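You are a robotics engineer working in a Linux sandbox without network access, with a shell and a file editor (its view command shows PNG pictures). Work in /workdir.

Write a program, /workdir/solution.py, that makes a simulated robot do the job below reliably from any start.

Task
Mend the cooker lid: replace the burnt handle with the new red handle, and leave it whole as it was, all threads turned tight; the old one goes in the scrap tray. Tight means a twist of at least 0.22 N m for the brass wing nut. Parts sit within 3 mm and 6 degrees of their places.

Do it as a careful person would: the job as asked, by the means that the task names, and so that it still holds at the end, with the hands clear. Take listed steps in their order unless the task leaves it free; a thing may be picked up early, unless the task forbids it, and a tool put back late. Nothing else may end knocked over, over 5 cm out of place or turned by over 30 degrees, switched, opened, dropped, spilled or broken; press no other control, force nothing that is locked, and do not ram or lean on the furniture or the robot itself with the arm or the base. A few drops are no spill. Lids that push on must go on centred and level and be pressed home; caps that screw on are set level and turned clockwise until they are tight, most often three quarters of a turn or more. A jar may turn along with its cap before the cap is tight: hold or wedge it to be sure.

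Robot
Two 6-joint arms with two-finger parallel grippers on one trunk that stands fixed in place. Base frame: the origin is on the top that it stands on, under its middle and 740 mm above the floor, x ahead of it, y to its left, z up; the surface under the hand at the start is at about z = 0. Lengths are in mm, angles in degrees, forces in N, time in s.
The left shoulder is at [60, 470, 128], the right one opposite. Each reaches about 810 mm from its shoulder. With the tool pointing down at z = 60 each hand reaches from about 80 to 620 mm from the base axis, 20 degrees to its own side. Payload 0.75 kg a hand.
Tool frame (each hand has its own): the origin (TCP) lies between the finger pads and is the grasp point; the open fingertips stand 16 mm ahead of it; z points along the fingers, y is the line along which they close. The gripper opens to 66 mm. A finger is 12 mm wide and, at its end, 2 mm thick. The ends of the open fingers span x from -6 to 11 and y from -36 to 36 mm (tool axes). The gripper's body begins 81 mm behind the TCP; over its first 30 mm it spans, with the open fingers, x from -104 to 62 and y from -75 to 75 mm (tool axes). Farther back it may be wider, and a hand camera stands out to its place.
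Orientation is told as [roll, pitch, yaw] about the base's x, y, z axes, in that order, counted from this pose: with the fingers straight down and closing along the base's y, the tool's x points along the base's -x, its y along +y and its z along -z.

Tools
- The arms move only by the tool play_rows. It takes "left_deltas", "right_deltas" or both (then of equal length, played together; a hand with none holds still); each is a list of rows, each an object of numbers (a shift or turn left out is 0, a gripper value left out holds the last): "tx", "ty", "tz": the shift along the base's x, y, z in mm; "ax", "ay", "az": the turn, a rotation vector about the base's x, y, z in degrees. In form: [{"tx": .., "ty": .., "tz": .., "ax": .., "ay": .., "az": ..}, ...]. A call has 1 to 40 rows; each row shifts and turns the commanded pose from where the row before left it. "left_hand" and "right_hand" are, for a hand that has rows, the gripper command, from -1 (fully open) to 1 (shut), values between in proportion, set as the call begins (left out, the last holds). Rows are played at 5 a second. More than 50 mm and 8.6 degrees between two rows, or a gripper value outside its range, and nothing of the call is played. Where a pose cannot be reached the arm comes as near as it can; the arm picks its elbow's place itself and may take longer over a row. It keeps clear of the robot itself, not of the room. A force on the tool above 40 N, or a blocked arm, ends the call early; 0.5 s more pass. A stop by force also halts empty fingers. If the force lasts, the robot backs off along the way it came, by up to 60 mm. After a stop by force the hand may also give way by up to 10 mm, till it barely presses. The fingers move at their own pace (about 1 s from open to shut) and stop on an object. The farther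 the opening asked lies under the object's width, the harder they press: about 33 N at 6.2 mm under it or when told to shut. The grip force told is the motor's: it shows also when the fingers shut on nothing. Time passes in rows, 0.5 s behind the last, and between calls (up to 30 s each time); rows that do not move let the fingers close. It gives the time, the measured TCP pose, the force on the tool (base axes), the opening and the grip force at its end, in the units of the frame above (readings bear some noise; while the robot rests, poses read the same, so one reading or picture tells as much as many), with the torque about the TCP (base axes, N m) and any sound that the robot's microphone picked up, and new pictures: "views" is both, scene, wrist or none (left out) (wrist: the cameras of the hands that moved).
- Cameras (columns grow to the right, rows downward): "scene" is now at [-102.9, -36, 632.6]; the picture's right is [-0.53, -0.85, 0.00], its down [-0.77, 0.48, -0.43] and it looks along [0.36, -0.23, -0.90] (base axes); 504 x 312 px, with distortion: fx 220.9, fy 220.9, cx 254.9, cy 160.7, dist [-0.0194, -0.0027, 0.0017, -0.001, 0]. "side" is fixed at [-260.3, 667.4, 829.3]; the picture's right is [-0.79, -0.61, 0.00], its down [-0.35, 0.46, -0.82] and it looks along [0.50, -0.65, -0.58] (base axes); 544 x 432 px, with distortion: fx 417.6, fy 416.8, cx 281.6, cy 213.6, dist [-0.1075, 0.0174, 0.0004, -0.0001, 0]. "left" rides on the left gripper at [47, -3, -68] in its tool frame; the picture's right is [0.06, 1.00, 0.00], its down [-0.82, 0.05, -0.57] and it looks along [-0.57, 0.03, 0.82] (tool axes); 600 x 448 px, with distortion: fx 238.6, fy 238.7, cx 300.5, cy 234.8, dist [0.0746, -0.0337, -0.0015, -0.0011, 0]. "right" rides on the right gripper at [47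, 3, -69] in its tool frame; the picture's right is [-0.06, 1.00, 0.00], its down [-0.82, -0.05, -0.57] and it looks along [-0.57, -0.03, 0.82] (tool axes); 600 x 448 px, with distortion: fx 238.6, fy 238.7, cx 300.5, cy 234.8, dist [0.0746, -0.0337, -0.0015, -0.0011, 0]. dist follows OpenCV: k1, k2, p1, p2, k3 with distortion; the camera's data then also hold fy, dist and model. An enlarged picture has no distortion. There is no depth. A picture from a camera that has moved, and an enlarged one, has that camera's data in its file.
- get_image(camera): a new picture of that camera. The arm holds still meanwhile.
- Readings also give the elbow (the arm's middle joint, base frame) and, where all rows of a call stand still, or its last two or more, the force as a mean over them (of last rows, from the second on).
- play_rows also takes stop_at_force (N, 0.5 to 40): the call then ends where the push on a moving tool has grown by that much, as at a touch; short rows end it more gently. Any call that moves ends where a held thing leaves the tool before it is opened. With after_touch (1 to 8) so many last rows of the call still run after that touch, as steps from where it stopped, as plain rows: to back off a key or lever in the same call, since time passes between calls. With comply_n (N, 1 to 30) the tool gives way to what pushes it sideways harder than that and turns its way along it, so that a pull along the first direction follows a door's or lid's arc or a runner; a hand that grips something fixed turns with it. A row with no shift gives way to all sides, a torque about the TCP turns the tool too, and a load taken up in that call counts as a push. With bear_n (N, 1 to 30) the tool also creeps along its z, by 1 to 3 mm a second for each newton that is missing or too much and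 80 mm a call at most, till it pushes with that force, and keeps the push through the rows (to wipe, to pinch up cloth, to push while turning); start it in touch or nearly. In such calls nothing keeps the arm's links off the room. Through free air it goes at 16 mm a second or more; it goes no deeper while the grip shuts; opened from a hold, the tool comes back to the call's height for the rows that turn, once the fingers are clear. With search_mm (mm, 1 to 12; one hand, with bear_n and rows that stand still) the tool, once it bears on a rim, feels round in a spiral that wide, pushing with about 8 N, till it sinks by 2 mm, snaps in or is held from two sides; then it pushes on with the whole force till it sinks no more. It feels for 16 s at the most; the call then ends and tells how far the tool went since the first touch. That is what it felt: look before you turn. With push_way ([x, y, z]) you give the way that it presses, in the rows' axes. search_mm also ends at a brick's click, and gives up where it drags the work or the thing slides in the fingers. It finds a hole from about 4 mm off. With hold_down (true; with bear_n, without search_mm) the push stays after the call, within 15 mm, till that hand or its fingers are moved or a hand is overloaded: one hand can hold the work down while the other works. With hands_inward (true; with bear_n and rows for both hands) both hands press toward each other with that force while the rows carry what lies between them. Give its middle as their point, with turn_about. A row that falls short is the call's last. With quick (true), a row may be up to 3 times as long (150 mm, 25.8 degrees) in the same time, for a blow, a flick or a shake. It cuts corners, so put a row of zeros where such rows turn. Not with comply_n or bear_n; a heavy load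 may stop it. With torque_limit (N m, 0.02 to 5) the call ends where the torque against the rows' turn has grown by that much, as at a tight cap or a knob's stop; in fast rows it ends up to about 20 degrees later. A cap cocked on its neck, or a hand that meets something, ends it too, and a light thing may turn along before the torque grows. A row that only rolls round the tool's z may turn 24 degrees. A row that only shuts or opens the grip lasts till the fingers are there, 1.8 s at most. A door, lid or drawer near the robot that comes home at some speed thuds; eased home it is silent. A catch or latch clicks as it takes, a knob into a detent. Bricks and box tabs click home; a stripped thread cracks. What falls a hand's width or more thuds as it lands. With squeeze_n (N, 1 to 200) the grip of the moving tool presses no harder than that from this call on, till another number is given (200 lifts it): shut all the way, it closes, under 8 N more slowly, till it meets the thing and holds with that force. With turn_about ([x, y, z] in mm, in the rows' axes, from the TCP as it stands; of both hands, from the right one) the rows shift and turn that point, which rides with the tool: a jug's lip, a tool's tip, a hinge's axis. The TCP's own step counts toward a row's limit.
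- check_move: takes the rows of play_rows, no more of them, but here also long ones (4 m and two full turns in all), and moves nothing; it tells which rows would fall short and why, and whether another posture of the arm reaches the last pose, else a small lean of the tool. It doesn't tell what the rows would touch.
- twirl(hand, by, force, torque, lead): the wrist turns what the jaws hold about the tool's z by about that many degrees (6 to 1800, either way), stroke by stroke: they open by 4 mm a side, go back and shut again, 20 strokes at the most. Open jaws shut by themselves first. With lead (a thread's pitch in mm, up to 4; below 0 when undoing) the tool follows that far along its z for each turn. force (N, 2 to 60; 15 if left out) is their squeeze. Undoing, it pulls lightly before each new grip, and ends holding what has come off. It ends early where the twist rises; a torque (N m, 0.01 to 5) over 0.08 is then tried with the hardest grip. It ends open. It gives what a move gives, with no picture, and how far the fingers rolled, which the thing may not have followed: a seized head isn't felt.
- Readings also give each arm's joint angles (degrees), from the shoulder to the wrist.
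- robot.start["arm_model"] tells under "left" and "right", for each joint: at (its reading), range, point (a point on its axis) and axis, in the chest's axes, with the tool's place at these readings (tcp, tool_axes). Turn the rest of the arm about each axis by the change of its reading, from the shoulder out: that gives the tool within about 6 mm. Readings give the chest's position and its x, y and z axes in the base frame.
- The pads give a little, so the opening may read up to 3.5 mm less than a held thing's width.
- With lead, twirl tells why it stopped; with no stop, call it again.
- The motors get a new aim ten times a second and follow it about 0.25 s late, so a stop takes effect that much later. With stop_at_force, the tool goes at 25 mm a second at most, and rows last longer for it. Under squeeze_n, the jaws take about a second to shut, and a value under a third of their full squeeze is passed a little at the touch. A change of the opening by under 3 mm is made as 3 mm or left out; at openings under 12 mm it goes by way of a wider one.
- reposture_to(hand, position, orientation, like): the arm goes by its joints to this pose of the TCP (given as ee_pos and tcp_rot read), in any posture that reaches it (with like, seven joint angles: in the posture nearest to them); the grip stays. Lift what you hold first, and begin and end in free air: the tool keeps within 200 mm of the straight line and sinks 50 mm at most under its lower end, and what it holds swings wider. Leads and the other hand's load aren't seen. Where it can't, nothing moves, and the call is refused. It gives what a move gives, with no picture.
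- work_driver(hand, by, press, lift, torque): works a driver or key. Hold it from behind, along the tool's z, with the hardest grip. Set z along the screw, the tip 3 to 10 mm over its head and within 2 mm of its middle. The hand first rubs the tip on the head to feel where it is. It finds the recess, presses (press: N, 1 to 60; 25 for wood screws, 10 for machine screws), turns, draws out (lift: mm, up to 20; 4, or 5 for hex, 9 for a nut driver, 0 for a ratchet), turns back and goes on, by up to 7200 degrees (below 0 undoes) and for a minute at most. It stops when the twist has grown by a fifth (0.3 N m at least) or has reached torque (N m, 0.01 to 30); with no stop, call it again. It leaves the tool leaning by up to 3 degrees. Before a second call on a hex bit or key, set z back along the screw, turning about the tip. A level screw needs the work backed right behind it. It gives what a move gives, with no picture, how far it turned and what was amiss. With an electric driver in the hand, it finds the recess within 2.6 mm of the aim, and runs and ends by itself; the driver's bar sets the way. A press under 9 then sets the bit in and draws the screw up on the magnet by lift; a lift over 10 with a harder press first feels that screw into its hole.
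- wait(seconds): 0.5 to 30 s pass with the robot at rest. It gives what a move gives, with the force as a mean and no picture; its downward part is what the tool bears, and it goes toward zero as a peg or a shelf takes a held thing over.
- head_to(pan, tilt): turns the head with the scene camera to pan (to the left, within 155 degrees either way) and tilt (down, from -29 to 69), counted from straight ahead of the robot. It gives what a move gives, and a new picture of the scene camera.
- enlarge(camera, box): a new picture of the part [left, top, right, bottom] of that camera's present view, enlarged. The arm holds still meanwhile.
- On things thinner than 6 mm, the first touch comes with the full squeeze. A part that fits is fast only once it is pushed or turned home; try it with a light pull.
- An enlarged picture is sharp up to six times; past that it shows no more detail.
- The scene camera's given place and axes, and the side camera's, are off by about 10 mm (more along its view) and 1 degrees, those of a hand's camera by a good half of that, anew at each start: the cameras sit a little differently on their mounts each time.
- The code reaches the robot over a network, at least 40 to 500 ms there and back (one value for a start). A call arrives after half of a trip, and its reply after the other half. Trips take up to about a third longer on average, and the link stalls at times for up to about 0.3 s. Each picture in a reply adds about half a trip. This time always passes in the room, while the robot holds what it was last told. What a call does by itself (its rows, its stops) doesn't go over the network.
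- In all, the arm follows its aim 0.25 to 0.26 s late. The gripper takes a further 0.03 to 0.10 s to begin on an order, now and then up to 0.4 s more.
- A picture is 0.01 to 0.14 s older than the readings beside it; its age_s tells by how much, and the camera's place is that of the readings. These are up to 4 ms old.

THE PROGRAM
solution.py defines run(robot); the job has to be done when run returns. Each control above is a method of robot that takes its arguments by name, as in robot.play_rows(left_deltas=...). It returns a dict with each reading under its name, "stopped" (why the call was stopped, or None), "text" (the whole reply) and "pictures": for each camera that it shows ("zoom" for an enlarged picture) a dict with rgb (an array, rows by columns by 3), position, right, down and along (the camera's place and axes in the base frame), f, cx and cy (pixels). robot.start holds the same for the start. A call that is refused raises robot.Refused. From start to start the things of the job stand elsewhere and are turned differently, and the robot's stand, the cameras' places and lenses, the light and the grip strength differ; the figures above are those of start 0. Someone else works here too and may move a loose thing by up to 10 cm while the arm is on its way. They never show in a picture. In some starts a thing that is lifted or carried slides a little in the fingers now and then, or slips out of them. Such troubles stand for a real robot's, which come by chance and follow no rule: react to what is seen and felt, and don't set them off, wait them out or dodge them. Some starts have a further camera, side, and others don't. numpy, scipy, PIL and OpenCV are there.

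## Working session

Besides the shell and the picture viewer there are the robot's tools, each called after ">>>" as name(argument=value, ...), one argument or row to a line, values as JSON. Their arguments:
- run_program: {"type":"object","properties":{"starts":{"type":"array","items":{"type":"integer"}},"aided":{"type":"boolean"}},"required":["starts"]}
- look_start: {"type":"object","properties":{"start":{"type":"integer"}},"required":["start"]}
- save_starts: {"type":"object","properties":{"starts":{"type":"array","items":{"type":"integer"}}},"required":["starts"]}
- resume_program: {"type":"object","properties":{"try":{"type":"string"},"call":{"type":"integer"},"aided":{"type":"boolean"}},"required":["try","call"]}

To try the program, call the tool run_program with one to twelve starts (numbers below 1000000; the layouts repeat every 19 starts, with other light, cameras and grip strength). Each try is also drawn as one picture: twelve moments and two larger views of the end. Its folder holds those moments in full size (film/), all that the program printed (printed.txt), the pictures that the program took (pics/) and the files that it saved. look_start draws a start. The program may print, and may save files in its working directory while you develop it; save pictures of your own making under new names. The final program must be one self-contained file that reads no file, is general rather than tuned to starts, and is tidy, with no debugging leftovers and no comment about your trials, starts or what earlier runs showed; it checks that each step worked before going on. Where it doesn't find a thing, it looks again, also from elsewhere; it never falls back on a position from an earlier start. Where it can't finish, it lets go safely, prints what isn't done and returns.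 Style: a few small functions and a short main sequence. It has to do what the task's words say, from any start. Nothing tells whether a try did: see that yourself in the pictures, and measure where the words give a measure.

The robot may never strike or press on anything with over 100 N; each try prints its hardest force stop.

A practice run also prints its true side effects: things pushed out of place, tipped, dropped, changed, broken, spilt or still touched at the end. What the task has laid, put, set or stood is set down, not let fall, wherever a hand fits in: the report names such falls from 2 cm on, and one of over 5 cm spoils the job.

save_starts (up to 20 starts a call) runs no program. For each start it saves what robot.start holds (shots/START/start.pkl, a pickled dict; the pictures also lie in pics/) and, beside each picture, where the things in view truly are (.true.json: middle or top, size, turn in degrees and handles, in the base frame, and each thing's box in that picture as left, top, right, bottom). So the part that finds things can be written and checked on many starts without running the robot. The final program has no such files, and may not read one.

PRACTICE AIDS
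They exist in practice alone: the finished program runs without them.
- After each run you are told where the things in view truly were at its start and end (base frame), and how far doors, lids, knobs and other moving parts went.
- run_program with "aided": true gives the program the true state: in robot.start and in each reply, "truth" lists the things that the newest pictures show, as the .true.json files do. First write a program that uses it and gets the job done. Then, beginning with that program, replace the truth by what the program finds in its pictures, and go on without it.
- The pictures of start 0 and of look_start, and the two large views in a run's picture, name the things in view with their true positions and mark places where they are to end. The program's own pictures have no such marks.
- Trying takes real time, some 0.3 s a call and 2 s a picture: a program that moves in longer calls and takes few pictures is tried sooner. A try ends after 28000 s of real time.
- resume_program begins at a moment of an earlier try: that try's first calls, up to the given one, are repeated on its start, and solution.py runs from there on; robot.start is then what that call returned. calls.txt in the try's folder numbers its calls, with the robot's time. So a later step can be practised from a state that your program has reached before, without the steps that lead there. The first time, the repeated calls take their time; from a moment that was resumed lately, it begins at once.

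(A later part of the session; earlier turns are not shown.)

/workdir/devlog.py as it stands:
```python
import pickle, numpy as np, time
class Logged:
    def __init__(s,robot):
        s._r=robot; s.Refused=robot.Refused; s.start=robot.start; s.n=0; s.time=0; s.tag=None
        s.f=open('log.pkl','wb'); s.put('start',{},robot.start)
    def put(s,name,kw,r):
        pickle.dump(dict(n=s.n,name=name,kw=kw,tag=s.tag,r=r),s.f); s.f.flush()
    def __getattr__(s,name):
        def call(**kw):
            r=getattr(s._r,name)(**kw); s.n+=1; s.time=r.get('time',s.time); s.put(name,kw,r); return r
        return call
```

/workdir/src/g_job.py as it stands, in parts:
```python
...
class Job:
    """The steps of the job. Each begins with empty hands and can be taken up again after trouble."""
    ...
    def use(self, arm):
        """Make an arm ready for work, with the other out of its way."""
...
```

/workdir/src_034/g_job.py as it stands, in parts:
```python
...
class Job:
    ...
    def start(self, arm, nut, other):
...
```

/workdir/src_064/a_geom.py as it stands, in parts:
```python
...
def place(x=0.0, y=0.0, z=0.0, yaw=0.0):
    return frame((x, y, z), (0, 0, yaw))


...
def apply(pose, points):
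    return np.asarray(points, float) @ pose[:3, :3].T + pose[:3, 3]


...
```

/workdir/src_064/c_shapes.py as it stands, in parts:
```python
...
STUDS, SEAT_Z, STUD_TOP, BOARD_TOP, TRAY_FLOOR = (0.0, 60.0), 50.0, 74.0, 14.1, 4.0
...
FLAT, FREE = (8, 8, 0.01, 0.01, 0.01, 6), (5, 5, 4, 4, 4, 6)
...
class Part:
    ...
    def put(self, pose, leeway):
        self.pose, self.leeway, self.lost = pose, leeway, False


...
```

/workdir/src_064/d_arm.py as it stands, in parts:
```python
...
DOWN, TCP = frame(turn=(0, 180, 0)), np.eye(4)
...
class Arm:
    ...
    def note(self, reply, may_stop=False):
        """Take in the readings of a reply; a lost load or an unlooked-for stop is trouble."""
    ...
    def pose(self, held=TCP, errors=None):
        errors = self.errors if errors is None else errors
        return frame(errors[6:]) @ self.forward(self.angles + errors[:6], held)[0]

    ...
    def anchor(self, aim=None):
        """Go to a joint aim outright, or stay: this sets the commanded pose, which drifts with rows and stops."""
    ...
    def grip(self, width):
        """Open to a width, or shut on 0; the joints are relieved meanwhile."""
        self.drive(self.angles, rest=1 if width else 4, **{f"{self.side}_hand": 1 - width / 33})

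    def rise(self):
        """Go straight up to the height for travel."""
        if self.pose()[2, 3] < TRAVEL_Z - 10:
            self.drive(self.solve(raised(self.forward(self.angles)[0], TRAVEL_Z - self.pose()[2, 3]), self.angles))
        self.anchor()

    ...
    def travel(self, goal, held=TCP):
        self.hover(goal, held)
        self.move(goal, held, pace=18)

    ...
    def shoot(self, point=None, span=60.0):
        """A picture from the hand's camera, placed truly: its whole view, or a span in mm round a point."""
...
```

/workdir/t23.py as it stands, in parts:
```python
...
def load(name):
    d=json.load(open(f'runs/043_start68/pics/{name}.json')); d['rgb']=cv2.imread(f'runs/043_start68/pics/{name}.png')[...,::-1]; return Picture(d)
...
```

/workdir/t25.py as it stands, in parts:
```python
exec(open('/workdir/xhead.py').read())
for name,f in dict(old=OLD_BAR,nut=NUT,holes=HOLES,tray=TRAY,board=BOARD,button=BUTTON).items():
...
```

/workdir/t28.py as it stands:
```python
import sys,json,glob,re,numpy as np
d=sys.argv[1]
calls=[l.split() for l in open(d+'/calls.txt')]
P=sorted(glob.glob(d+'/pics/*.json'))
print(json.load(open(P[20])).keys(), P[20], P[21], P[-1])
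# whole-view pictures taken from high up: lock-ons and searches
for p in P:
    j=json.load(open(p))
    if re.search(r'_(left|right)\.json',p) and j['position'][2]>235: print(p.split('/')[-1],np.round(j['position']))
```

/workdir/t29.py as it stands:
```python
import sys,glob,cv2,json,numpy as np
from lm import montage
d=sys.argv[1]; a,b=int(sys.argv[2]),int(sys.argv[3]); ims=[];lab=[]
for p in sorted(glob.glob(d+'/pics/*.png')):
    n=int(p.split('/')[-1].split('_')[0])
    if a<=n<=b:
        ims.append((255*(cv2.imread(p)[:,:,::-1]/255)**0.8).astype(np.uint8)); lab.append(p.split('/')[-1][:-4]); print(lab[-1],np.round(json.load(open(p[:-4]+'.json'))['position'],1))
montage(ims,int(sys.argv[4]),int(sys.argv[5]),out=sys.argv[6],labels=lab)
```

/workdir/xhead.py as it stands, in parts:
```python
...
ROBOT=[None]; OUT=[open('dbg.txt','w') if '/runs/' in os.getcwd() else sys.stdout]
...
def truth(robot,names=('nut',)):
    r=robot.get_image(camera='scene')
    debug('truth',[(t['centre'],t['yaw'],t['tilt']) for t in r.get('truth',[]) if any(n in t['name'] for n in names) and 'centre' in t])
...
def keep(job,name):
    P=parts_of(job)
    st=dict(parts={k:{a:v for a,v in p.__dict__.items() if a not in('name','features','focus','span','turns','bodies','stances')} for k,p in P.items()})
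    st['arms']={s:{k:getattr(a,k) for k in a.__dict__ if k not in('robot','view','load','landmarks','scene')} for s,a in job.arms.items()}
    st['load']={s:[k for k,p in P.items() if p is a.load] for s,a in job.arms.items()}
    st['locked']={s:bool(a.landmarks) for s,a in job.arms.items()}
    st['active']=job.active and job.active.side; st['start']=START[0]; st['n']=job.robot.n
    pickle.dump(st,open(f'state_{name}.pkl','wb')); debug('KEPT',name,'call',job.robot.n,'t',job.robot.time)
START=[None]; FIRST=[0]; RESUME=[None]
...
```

>>> run_program(
  starts=[82,83,84,85,86,87,88,89,90,91,92,93],
)

```text
start 82: the program ran to its end; ended at 1319 s after 897 calls; force stops 0; side effects: none; picture: runs/064_start82/film.png
truly, at the start (base frame, mm): red handle middle [177.0, -31.0, 8.0], turned -133.0 degrees; brass wing nut middle [250.0, 175.0, 76.0], turned -90.0 degrees; brass wing nut middle [250.0, 115.0, 76.0], turned -90.0 degrees; burnt handle middle [250.0, 98.0, 58.0], turned -90.0 degrees; scrap top [150.0, -213.0, 4.0], turned -161.0 degrees; leaflet middle [504.0, 158.0, 133.0], turned -84.0 degrees; scrap tray middle [150.0, -213.0, 15.0], turned -161.0 degrees
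truly, at the end (base frame, mm): red handle middle [251.0, 98.0, 58.0], turned -90.0 degrees; brass wing nut middle [250.0, 175.0, 76.0], turned 88.0 degrees; brass wing nut middle [250.0, 115.0, 76.0], turned 73.0 degrees; burnt handle middle [148.0, -214.0, 12.0], turned -161.0 degrees; scrap top [150.0, -213.0, 4.0], turned -161.0 degrees; scrap tray middle [150.0, -213.0, 15.0], turned -161.0 degrees; leaflet middle [504.0, 158.0, 133.0], turned -84.0 degrees

start 83: the program ran to its end; ended at 1570 s after 870 calls; force stops 0; side effects: none; picture: runs/064_start83/film.png
truly, at the start (base frame, mm): red handle middle [148.0, -13.0, 8.0], turned 55.0 degrees; brass wing nut middle [350.0, 175.0, 76.0], turned -90.0 degrees; brass wing nut middle [350.0, 115.0, 76.0], turned -90.0 degrees; burnt handle middle [350.0, 98.0, 58.0], turned -90.0 degrees; scrap top [479.0, -93.0, 4.0], turned -99.0 degrees; scrap tray middle [479.0, -93.0, 15.0], turned -99.0 degrees; leaflet middle [621.0, 276.0, 133.0], turned -100.0 degrees
truly, at the end (base frame, mm): red handle middle [351.0, 98.0, 58.0], turned -90.0 degrees; brass wing nut middle [350.0, 175.0, 76.0], turned 105.0 degrees; brass wing nut middle [350.0, 115.0, 76.0], turned 89.0 degrees; burnt handle middle [479.0, -97.0, 12.0], turned -99.0 degrees; scrap top [479.0, -93.0, 4.0], turned -99.0 degrees; leaflet middle [621.0, 276.0, 133.0], turned -100.0 degrees

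start 84: the program ran to its end; ended at 1269 s after 867 calls; force stops 0; side effects: none; picture: runs/064_start84/film.png
truly, at the start (base frame, mm): red handle middle [144.0, -191.0, 8.0], turned -1.0 degrees; brass wing nut middle [300.0, 125.0, 76.0], turned -90.0 degrees; brass wing nut middle [300.0, 65.0, 76.0], turned -90.0 degrees; burnt handle middle [300.0, 48.0, 58.0], turned -90.0 degrees; scrap top [448.0, -193.0, 4.0], turned -74.0 degrees; scrap tray middle [448.0, -193.0, 15.0], turned -74.0 degrees; leaflet middle [618.0, 184.0, 133.0], turned -86.0 degrees
truly, at the end (base frame, mm): red handle middle [300.0, 47.0, 58.0], turned -90.0 degrees; brass wing nut middle [300.0, 125.0, 76.0], turned 93.0 degrees; brass wing nut middle [300.0, 65.0, 76.0], turned 76.0 degrees; burnt handle middle [445.0, -189.0, 12.0], turned -74.0 degrees; scrap top [448.0, -193.0, 4.0], turned -74.0 degrees; scrap tray middle [448.0, -193.0, 15.0], turned -74.0 degrees

start 85: the program ran to its end; ended at 1270 s after 872 calls; force stops 0; side effects: none; picture: runs/064_start85/film.png
truly, at the start (base frame, mm): red handle middle [100.0, -204.0, 8.0], turned 132.0 degrees; brass wing nut middle [250.0, 25.0, 76.0], turned -90.0 degrees; brass wing nut middle [250.0, -35.0, 76.0], turned -90.0 degrees; burnt handle middle [250.0, -52.0, 58.0], turned -90.0 degrees; scrap top [356.0, -215.0, 4.0], turned -89.0 degrees; scrap tray middle [356.0, -215.0, 15.0], turned -89.0 degrees; leaflet middle [558.0, 170.0, 133.0], turned -97.0 degrees
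truly, at the end (base frame, mm): red handle middle [250.0, -53.0, 58.0], turned -90.0 degrees; brass wing nut middle [250.0, 25.0, 76.0], turned 82.0 degrees; brass wing nut middle [250.0, -35.0, 76.0], turned 180.0 degrees; burnt handle middle [357.0, -215.0, 12.0], turned -88.0 degrees; scrap top [356.0, -215.0, 4.0], turned -89.0 degrees; scrap tray middle [356.0, -215.0, 15.0], turned -89.0 degrees

start 86: the program ran to its end; ended at 1262 s after 806 calls; force stops 0; side effects: none; picture: runs/064_start86/film.png
truly, at the start (base frame, mm): red handle middle [153.0, -161.0, 8.0], turned 110.0 degrees; brass wing nut middle [300.0, 75.0, 76.0], turned -90.0 degrees; brass wing nut middle [300.0, 15.0, 76.0], turned -90.0 degrees; burnt handle middle [300.0, -2.0, 58.0], turned -90.0 degrees; scrap top [359.0, -256.0, 4.0], turned -86.0 degrees; scrap tray middle [359.0, -256.0, 15.0], turned -86.0 degrees; leaflet middle [538.0, 41.0, 133.0], turned -90.0 degrees
truly, at the end (base frame, mm): red handle middle [188.0, -218.0, 16.0], turned 123.0 degrees; brass wing nut middle [378.0, 235.0, 24.0], turned -34.0 degrees; brass wing nut middle [221.0, 237.0, 24.0], turned 34.0 degrees; burnt handle middle [357.0, -257.0, 12.0], turned -86.0 degrees; scrap top [359.0, -256.0, 4.0], turned -86.0 degrees; scrap tray middle [359.0, -256.0, 15.0], turned -86.0 degrees
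Trouble: the red handle has slipped out of the fingers.
Trouble: the right hand's camera does not find the red handle.
Trouble: the right hand's camera does not find the red handle.
Trouble: the right hand's camera does not find the red handle.
Trouble: the right hand's camera does not find the red handle.
Trouble: the right hand's camera does not find the red handle.
Trouble: the right hand's camera does not find the red handle.
Trouble: the right hand's camera does not find the red handle.
Not done: fit the red handle; screw the inner nut tight; screw the outer nut tight.

start 87: the program ran to its end; ended at 1372 s after 929 calls; force stops 0; side effects: none; picture: runs/064_start87/film.png
truly, at the start (base frame, mm): red handle middle [165.0, -136.0, 8.0], turned 135.0 degrees; brass wing nut middle [350.0, 175.0, 76.0], turned -90.0 degrees; brass wing nut middle [350.0, 115.0, 76.0], turned -90.0 degrees; burnt handle middle [350.0, 98.0, 58.0], turned -90.0 degrees; scrap top [455.0, -165.0, 4.0], turned -63.0 degrees; scrap tray middle [455.0, -165.0, 15.0], turned -63.0 degrees; leaflet middle [636.0, 262.0, 133.0], turned -98.0 degrees
truly, at the end (base frame, mm): red handle middle [350.0, 98.0, 58.0], turned -90.0 degrees; brass wing nut middle [350.0, 175.0, 76.0], turned 128.0 degrees; brass wing nut middle [350.0, 115.0, 76.0], turned 89.0 degrees; burnt handle middle [456.0, -172.0, 12.0], turned -63.0 degrees; scrap top [455.0, -165.0, 4.0], turned -63.0 degrees; leaflet middle [636.0, 262.0, 133.0], turned -98.0 degrees; scrap tray middle [455.0, -165.0, 15.0], turned -63.0 degrees
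Trouble: the red handle is not where it should be.

start 88: the program ran to its end; ended at 1330 s after 883 calls; force stops 0; side effects: none; picture: runs/064_start88/film.png
truly, at the start (base frame, mm): red handle middle [105.0, -186.0, 8.0], turned 125.0 degrees; brass wing nut middle [350.0, -25.0, 76.0], turned -90.0 degrees; brass wing nut middle [350.0, -85.0, 76.0], turned -90.0 degrees; burnt handle middle [350.0, -102.0, 58.0], turned -90.0 degrees; scrap top [451.0, -318.0, 4.0], turned -85.0 degrees; scrap tray middle [451.0, -318.0, 15.0], turned -85.0 degrees
truly, at the end (base frame, mm): red handle middle [350.0, -103.0, 58.0], turned -90.0 degrees; brass wing nut middle [350.0, -25.0, 76.0], turned -155.0 degrees; brass wing nut middle [350.0, -85.0, 76.0], turned -172.0 degrees; burnt handle middle [450.0, -318.0, 12.0], turned -85.0 degrees; scrap top [451.0, -318.0, 4.0], turned -85.0 degrees; scrap tray middle [451.0, -318.0, 15.0], turned -85.0 degrees

start 89: the program ran to its end; ended at 1734 s after 911 calls; force stops 0; side effects: none; picture: runs/064_start89/film.png
truly, at the start (base frame, mm): red handle middle [205.0, -239.0, 8.0], turned 5.0 degrees; brass wing nut middle [300.0, 75.0, 76.0], turned -90.0 degrees; brass wing nut middle [300.0, 15.0, 76.0], turned -90.0 degrees; burnt handle middle [300.0, -2.0, 58.0], turned -90.0 degrees; scrap top [439.0, -268.0, 4.0], turned -89.0 degrees; leaflet middle [555.0, 146.0, 133.0], turned -86.0 degrees; scrap tray middle [439.0, -268.0, 15.0], turned -89.0 degrees
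truly, at the end (base frame, mm): red handle middle [300.0, -1.0, 58.0], turned -90.0 degrees; brass wing nut middle [300.0, 75.0, 76.0], turned 89.0 degrees; brass wing nut middle [300.0, 15.0, 76.0], turned 55.0 degrees; burnt handle middle [437.0, -268.0, 12.0], turned -89.0 degrees; scrap top [439.0, -268.0, 4.0], turned -89.0 degrees; scrap tray middle [439.0, -268.0, 15.0], turned -89.0 degrees
Trouble: the red handle is not where it should be.

start 90: the program ran to its end; ended at 1356 s after 891 calls; force stops 0; side effects: none; picture: runs/064_start90/film.png
truly, at the start (base frame, mm): red handle middle [40.0, -148.0, 8.0], turned -17.0 degrees; brass wing nut middle [350.0, 75.0, 76.0], turned -90.0 degrees; brass wing nut middle [350.0, 15.0, 76.0], turned -90.0 degrees; burnt handle middle [350.0, -2.0, 58.0], turned -90.0 degrees; scrap top [356.0, -182.0, 4.0], turned 75.0 degrees; scrap tray middle [356.0, -182.0, 15.0], turned 75.0 degrees; leaflet middle [588.0, 261.0, 133.0], turned -85.0 degrees
truly, at the end (base frame, mm): red handle middle [350.0, -2.0, 58.0], turned -90.0 degrees; brass wing nut middle [350.0, 75.0, 76.0], turned 99.0 degrees; brass wing nut middle [350.0, 15.0, 76.0], turned 76.0 degrees; burnt handle middle [352.0, -185.0, 12.0], turned -105.0 degrees; scrap top [356.0, -182.0, 4.0], turned 75.0 degrees; scrap tray middle [356.0, -182.0, 15.0], turned 75.0 degrees; leaflet middle [588.0, 261.0, 133.0], turned -85.0 degrees

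start 91: the program ran to its end; ended at 1497 s after 866 calls; force stops 0; side effects: none; picture: runs/064_start91/film.png
truly, at the start (base frame, mm): red handle middle [109.0, -238.0, 8.0], turned -101.0 degrees; brass wing nut middle [350.0, -25.0, 76.0], turned -90.0 degrees; brass wing nut middle [350.0, -85.0, 76.0], turned -90.0 degrees; burnt handle middle [350.0, -102.0, 58.0], turned -90.0 degrees; scrap top [335.0, -297.0, 4.0], turned 96.0 degrees; scrap tray middle [335.0, -297.0, 15.0], turned 96.0 degrees; leaflet middle [636.0, 135.0, 133.0], turned -87.0 degrees
truly, at the end (base frame, mm): red handle middle [350.0, -103.0, 58.0], turned -90.0 degrees; brass wing nut middle [350.0, -25.0, 76.0], turned 8.0 degrees; brass wing nut middle [350.0, -85.0, 76.0], turned -170.0 degrees; burnt handle middle [333.0, -299.0, 12.0], turned -85.0 degrees; scrap top [335.0, -297.0, 4.0], turned 96.0 degrees; scrap tray middle [335.0, -297.0, 15.0], turned 96.0 degrees

start 92: the program ran to its end; ended at 1744 s after 1157 calls; force stops 0; side effects: none; picture: runs/064_start92/film.png
truly, at the start (base frame, mm): red handle middle [143.0, -164.0, 8.0], turned 110.0 degrees; brass wing nut middle [350.0, 25.0, 76.0], turned -90.0 degrees; brass wing nut middle [350.0, -35.0, 76.0], turned -90.0 degrees; burnt handle middle [350.0, -52.0, 58.0], turned -90.0 degrees; scrap top [293.0, -283.0, 4.0], turned -84.0 degrees; scrap tray middle [293.0, -283.0, 15.0], turned -84.0 degrees; leaflet middle [624.0, 30.0, 133.0], turned -96.0 degrees
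truly, at the end (base frame, mm): red handle middle [351.0, -53.0, 58.0], turned -90.0 degrees; brass wing nut middle [350.0, 25.0, 76.0], turned -134.0 degrees; brass wing nut middle [350.0, -35.0, 76.0], turned -166.0 degrees; burnt handle middle [292.0, -288.0, 12.0], turned -85.0 degrees; scrap top [294.0, -283.0, 4.0], turned -84.0 degrees; scrap tray middle [294.0, -283.0, 15.0], turned -84.0 degrees
Trouble: the fingers miss the inner wing nut.
Trouble: the fingers miss the inner wing nut.
Trouble: the fingers miss the inner wing nut.
Trouble: the fingers miss the inner wing nut.
Trouble: the right arm was stopped (stopped in row 29 (right hand): the arm was blocked; the commanded pose is now the measured one).
Trouble: the inner wing nut is not in the hand as it should be.

start 93: the program ran to its end; ended at 1484 s after 854 calls; force stops 0; side effects: none; picture: runs/064_start93/film.png
truly, at the start (base frame, mm): red handle middle [229.0, -234.0, 8.0], turned 54.0 degrees; brass wing nut middle [300.0, 75.0, 76.0], turned -90.0 degrees; brass wing nut middle [300.0, 15.0, 76.0], turned -90.0 degrees; burnt handle middle [300.0, -2.0, 58.0], turned -90.0 degrees; scrap top [449.0, -236.0, 4.0], turned -103.0 degrees; scrap tray middle [449.0, -236.0, 15.0], turned -103.0 degrees; leaflet middle [556.0, 139.0, 133.0], turned -94.0 degrees
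truly, at the end (base frame, mm): red handle middle [300.0, -3.0, 58.0], turned -90.0 degrees; brass wing nut middle [300.0, 75.0, 76.0], turned 94.0 degrees; brass wing nut middle [300.0, 15.0, 76.0], turned -82.0 degrees; burnt handle middle [449.0, -239.0, 12.0], turned -103.0 degrees; scrap top [449.0, -236.0, 4.0], turned -103.0 degrees; scrap tray middle [449.0, -236.0, 15.0], turned -103.0 degrees
```

```bash
cd /workdir; python3 t28.py runs/064_start86 | head -16; python3 t28.py runs/064_start92;  python3 t28.py runs/064_start87 | tail -6; python3 t28.py runs/064_start89 | tail -6
```

```text
dict_keys(['position', 'right', 'down', 'along', 'f', 'cx', 'cy', 'age_s']) runs/064_start86/pics/058_zoom.json runs/064_start86/pics/071_left.json runs/064_start86/pics/858_right.json
000_left.json [285. 120. 342.]
000_right.json [ 266. -164.  312.]
028_left.json [276. 163. 277.]
446_right.json [ 304. -294.  267.]
449_right.json [ 304. -294.  267.]
502_right.json [ 123. -226.  264.]
543_right.json [ 169. -296.  266.]
551_right.json [ 110. -376.  264.]
559_right.json [ 241. -368.  266.]
567_right.json [  80. -248.  266.]
576_right.json [ 218. -230.  267.]
590_right.json [ 168. -296.  266.]
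598_right.json [ 108. -376.  264.]
606_right.json [ 239. -369.  265.]
615_right.json [  81. -247.  266.]
dict_keys(['position', 'right', 'down', 'along', 'f', 'cx', 'cy', 'age_s']) runs/064_start92/pics/057_zoom.json runs/064_start92/pics/070_right.json runs/064_start92/pics/995_zoom.json
000_left.json [244.  16. 312.]
000_right.json [ 295. -238.  312.]
027_right.json [ 237. -142.  236.]
179_right.json [ 239. -113.  237.]
266_right.json [ 238. -114.  238.]
313_right.json [ 237. -115.  238.]
412_right.json [ 236. -116.  239.]
486_right.json [ 237. -115.  239.]
492_right.json [ 281. -522.  267.]
735_right.json [ 234. -309.  267.]
738_right.json [ 234. -309.  267.]
792_right.json [ 123. -216.  264.]
000_right.json [295. -87. 311.]
027_left.json [317. 257. 276.]
439_right.json [ 363. -237.  258.]
442_right.json [ 363. -237.  258.]
497_right.json [ 142. -204.  267.]
526_right.json [ 144. -196.  265.]
028_left.json [276. 150. 277.]
455_right.json [ 384. -306.  268.]
458_right.json [ 384. -306.  268.]
513_right.json [ 162. -301.  266.]
542_right.json [ 166. -294.  267.]
550_right.json [ 113. -378.  267.]
```

```bash
cd /workdir && python3 t29.py runs/064_start86 502 560 4 400 pics/m86.png | tr '\n' ';'; echo; awk '$1>=455 && $1<=490' runs/064_start86/calls.txt | tr '\n' ';'
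```

```text
502_right [ 123.4 -225.9  264. ];503_zoom [ 123.4 -225.9  264.1];507_right [ 142.  -118.8  201.2];508_zoom [ 142.  -118.8  201.1];515_right [ 139.5 -119.9  119.5];516_zoom [ 139.5 -119.9  119.5];519_right [ 137.2 -119.3   86.6];520_zoom [ 137.2 -119.3   86.4];524_right [ 137.6 -118.9  121.7];525_zoom [ 137.6 -118.8  121.9];536_right [ 182.1 -129.5  223. ];543_right [ 168.7 -296.4  265.5];544_zoom [ 168.7 -296.4  265.5];545_zoom [ 168.7 -296.4  265.5];551_right [ 109.6 -375.9  264.5];552_zoom [ 109.6 -375.9  264.5];553_zoom [ 109.6 -376.   264.5];559_right [ 240.9 -367.5  265.7];560_zoom [ 240.9 -367.5  265.7];
455 780.8 s reposture_to;456 785.8 s play_rows;457 787.1 s wait;458 787.4 s get_image;459 787.8 s enlarge;460 789.1 s reposture_to;461 790.3 s play_rows;462 792.7 s play_rows;463 793.9 s play_rows;464 795.2 s wait;465 795.5 s get_image;466 795.9 s enlarge;467 798.0 s play_rows;468 799.2 s wait;469 799.6 s get_image;470 800.0 s enlarge;471 802.0 s play_rows;472 805.2 s play_rows;473 806.5 s wait;474 806.8 s get_image;475 807.2 s enlarge;476 809.2 s play_rows;477 810.2 s reposture_to;478 812.5 s play_rows;479 814.2 s play_rows;480 815.2 s reposture_to;481 816.1 s reposture_to;482 822.1 s play_rows;483 823.3 s play_rows;484 824.5 s play_rows;485 825.8 s wait;486 826.1 s get_image;487 827.3 s reposture_to;488 829.9 s play_rows;489 831.1 s play_rows;490 832.2 s play_rows;
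```

View /workdir/pics/m86.png

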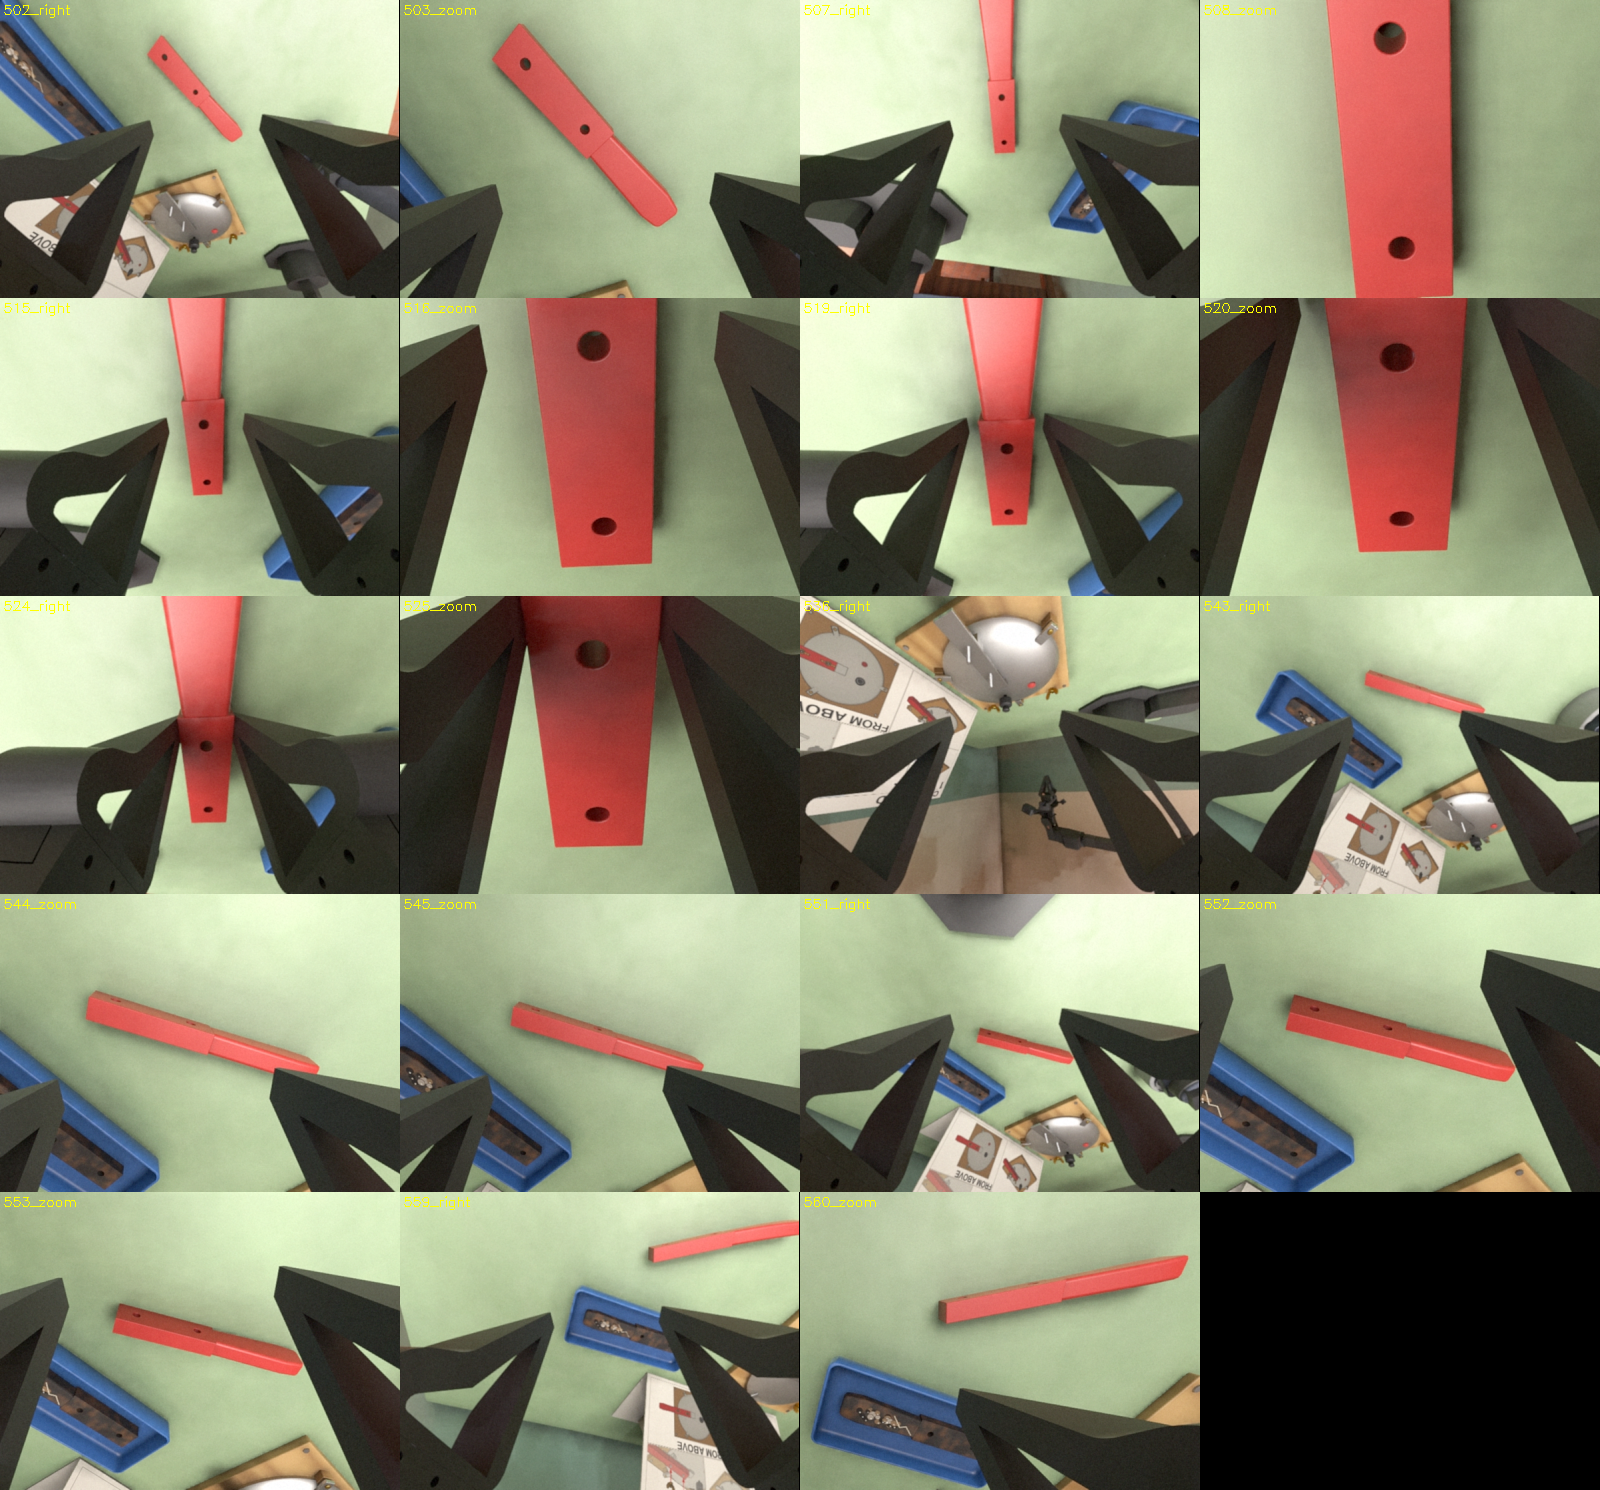

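>>> save_starts(
  starts=[86,92],
)

```text
shots/86: start.pkl, pics/000_scene.true.json, pics/000_right.true.json, pics/000_left.true.json, pics/000_side.true.json
shots/92: start.pkl, pics/000_scene.true.json, pics/000_right.true.json, pics/000_left.true.json, pics/000_side.true.json
```

```bash
cd /workdir && cat > solution.py <<'EOF'
exec(open('/workdir/xhead.py').read())
def run(robot):
    robot=ROBOT[0]=Logged(robot); robot.n=481
    robot.start=START[0]=pickle.load(open('/workdir/shots/86/start.pkl','rb')); job=Job(robot); s=job.scene
    r=robot.wait(seconds=0.5)
    for a in job.arms.values(): a.note(r); a.anchor()
    s.lid.pose=place(300,75,0,-90); s.tray.put(place(359,-256,0,-86),FLAT)
    s.old.put(place(357,-257,4,-86)@place(-77),FLAT)
    for nut,stud,(x,y,yaw) in zip(s.nuts,STUDS,((378,235,-34),(221,237,34))):
        nut.stud=s.lid.pose@place(stud); nut.put(place(x,y,BOARD_TOP,yaw),FLAT)
    s.new.pose=place(180,-200,150,120)@place(-77)
    arm=job.use(job.arms['right']); arm.rise(); keep(job,'a')
    truth(robot,('red',))
    base=place(188,-218,0,123)
    for along in (40,0):
        arm.travel(base@place(along,0,70,180)@DOWN); arm.grip(66)
        arm.shoot()
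        for x in (-60,0,50): arm.shoot(apply(base,(x,0,30)),70)
EOF
```

```text
(no output)
```

>>> resume_program(
  try="064_start86",
  call=481,
  aided=true,
)

```text
start 86: the program ran to its end; ended at 865 s after 38 calls; force stops 0; side effects: none; picture: runs/066_start86/film.png
truly, at the start (base frame, mm): red handle middle [153.0, -161.0, 8.0], turned 110.0 degrees; brass wing nut middle [300.0, 75.0, 76.0], turned -90.0 degrees; brass wing nut middle [300.0, 15.0, 76.0], turned -90.0 degrees; burnt handle middle [300.0, -2.0, 58.0], turned -90.0 degrees; scrap top [359.0, -256.0, 4.0], turned -86.0 degrees; scrap tray middle [359.0, -256.0, 15.0], turned -86.0 degrees; leaflet middle [538.0, 41.0, 133.0], turned -90.0 degrees
truly, at the end (base frame, mm): red handle middle [188.0, -218.0, 16.0], turned 123.0 degrees; brass wing nut middle [378.0, 235.0, 24.0], turned -34.0 degrees; brass wing nut middle [221.0, 237.0, 24.0], turned 34.0 degrees; burnt handle middle [357.0, -257.0, 12.0], turned -86.0 degrees; scrap top [359.0, -256.0, 4.0], turned -86.0 degrees; scrap tray middle [359.0, -256.0, 15.0], turned -86.0 degrees; leaflet middle [538.0, 41.0, 133.0], turned -90.0 degrees
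```

```bash
cd /workdir; ls; cat runs/066_start86/dbg.txt | tail -30; tail -20 runs/066_start86/calls.txt
```

```text
__pycache__
ba0.py
ba1.pkl
ba1.py
build.py
counter.txt
dev.py
devlog.py
f1.py
fallback_033.py
final_043.py
final_049.py
final_064.py
fr.pkl
g_f.py
g_h.py
g_l.pkl
g_l.py
geo.py
inj.py
k1.py
k2.py
k3.py
k4.py
k5.py
k6.py
k7.py
k8.py
kin.py
lay.py
lint.py
lm.py
mont.py
pics
plot.py
runs
shots
solution.py
src
src_017
src_027
src_032
src_034
src_037
src_041
src_043
src_046
src_049
src_064
src_old
start0
state_hover.pkl
state_hub.pkl
state_off.pkl
state_s0.pkl
state_s1.pkl
state_s10.pkl
state_s11.pkl
state_s2.pkl
state_s3.pkl
state_s4.pkl
state_s5.pkl
state_s6.pkl
state_s7.pkl
state_s8.pkl
state_s9.pkl
state_tips.pkl
summ.py
t10.py
t11.py
t12.py
t13.py
t14.py
t15.py
t16.py
t17.py
t18.py
t19.py
t2.py
t20.py
t21.py
t22.py
t23.py
t24.py
t25.py
t26.py
t27.py
t28.py
t29.py
t3.py
t4.py
t5.py
t6.py
t7.py
t8.py
t9.py
t_find.py
tracks.pkl
v.py
vis.py
xhead.py
#492 calibrated right [-2.86 -3.48 -7.48  0.27  0.29 -0.16] [[78, 117], [78, 117], [56, 98], [52, 71]]
#498 lock on hand moved [ 4.17 -7.25 -3.07 -0.41  2.54 -1.03] 18 (0, 0) [[70, 87], [18, 18], [7, 14], [0, 14], [0, 0], [14, 14]]
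#499 KEPT a call 499 t 841.8
#500 truth [([188.0, -218.0, 16.0], 123.0, 90)]
500 842.1 s get_image
501 843.2 s reposture_to
502 848.2 s play_rows
503 850.2 s play_rows
504 851.4 s play_rows
505 852.7 s wait
506 853.0 s get_image
507 853.4 s enlarge
508 853.9 s enlarge
509 854.4 s enlarge
510 856.2 s play_rows
511 857.2 s reposture_to
512 858.8 s play_rows
513 860.7 s play_rows
514 861.9 s play_rows
515 863.2 s wait
516 863.5 s get_image
517 863.9 s enlarge
518 864.3 s enlarge
519 864.8 s enlarge
```

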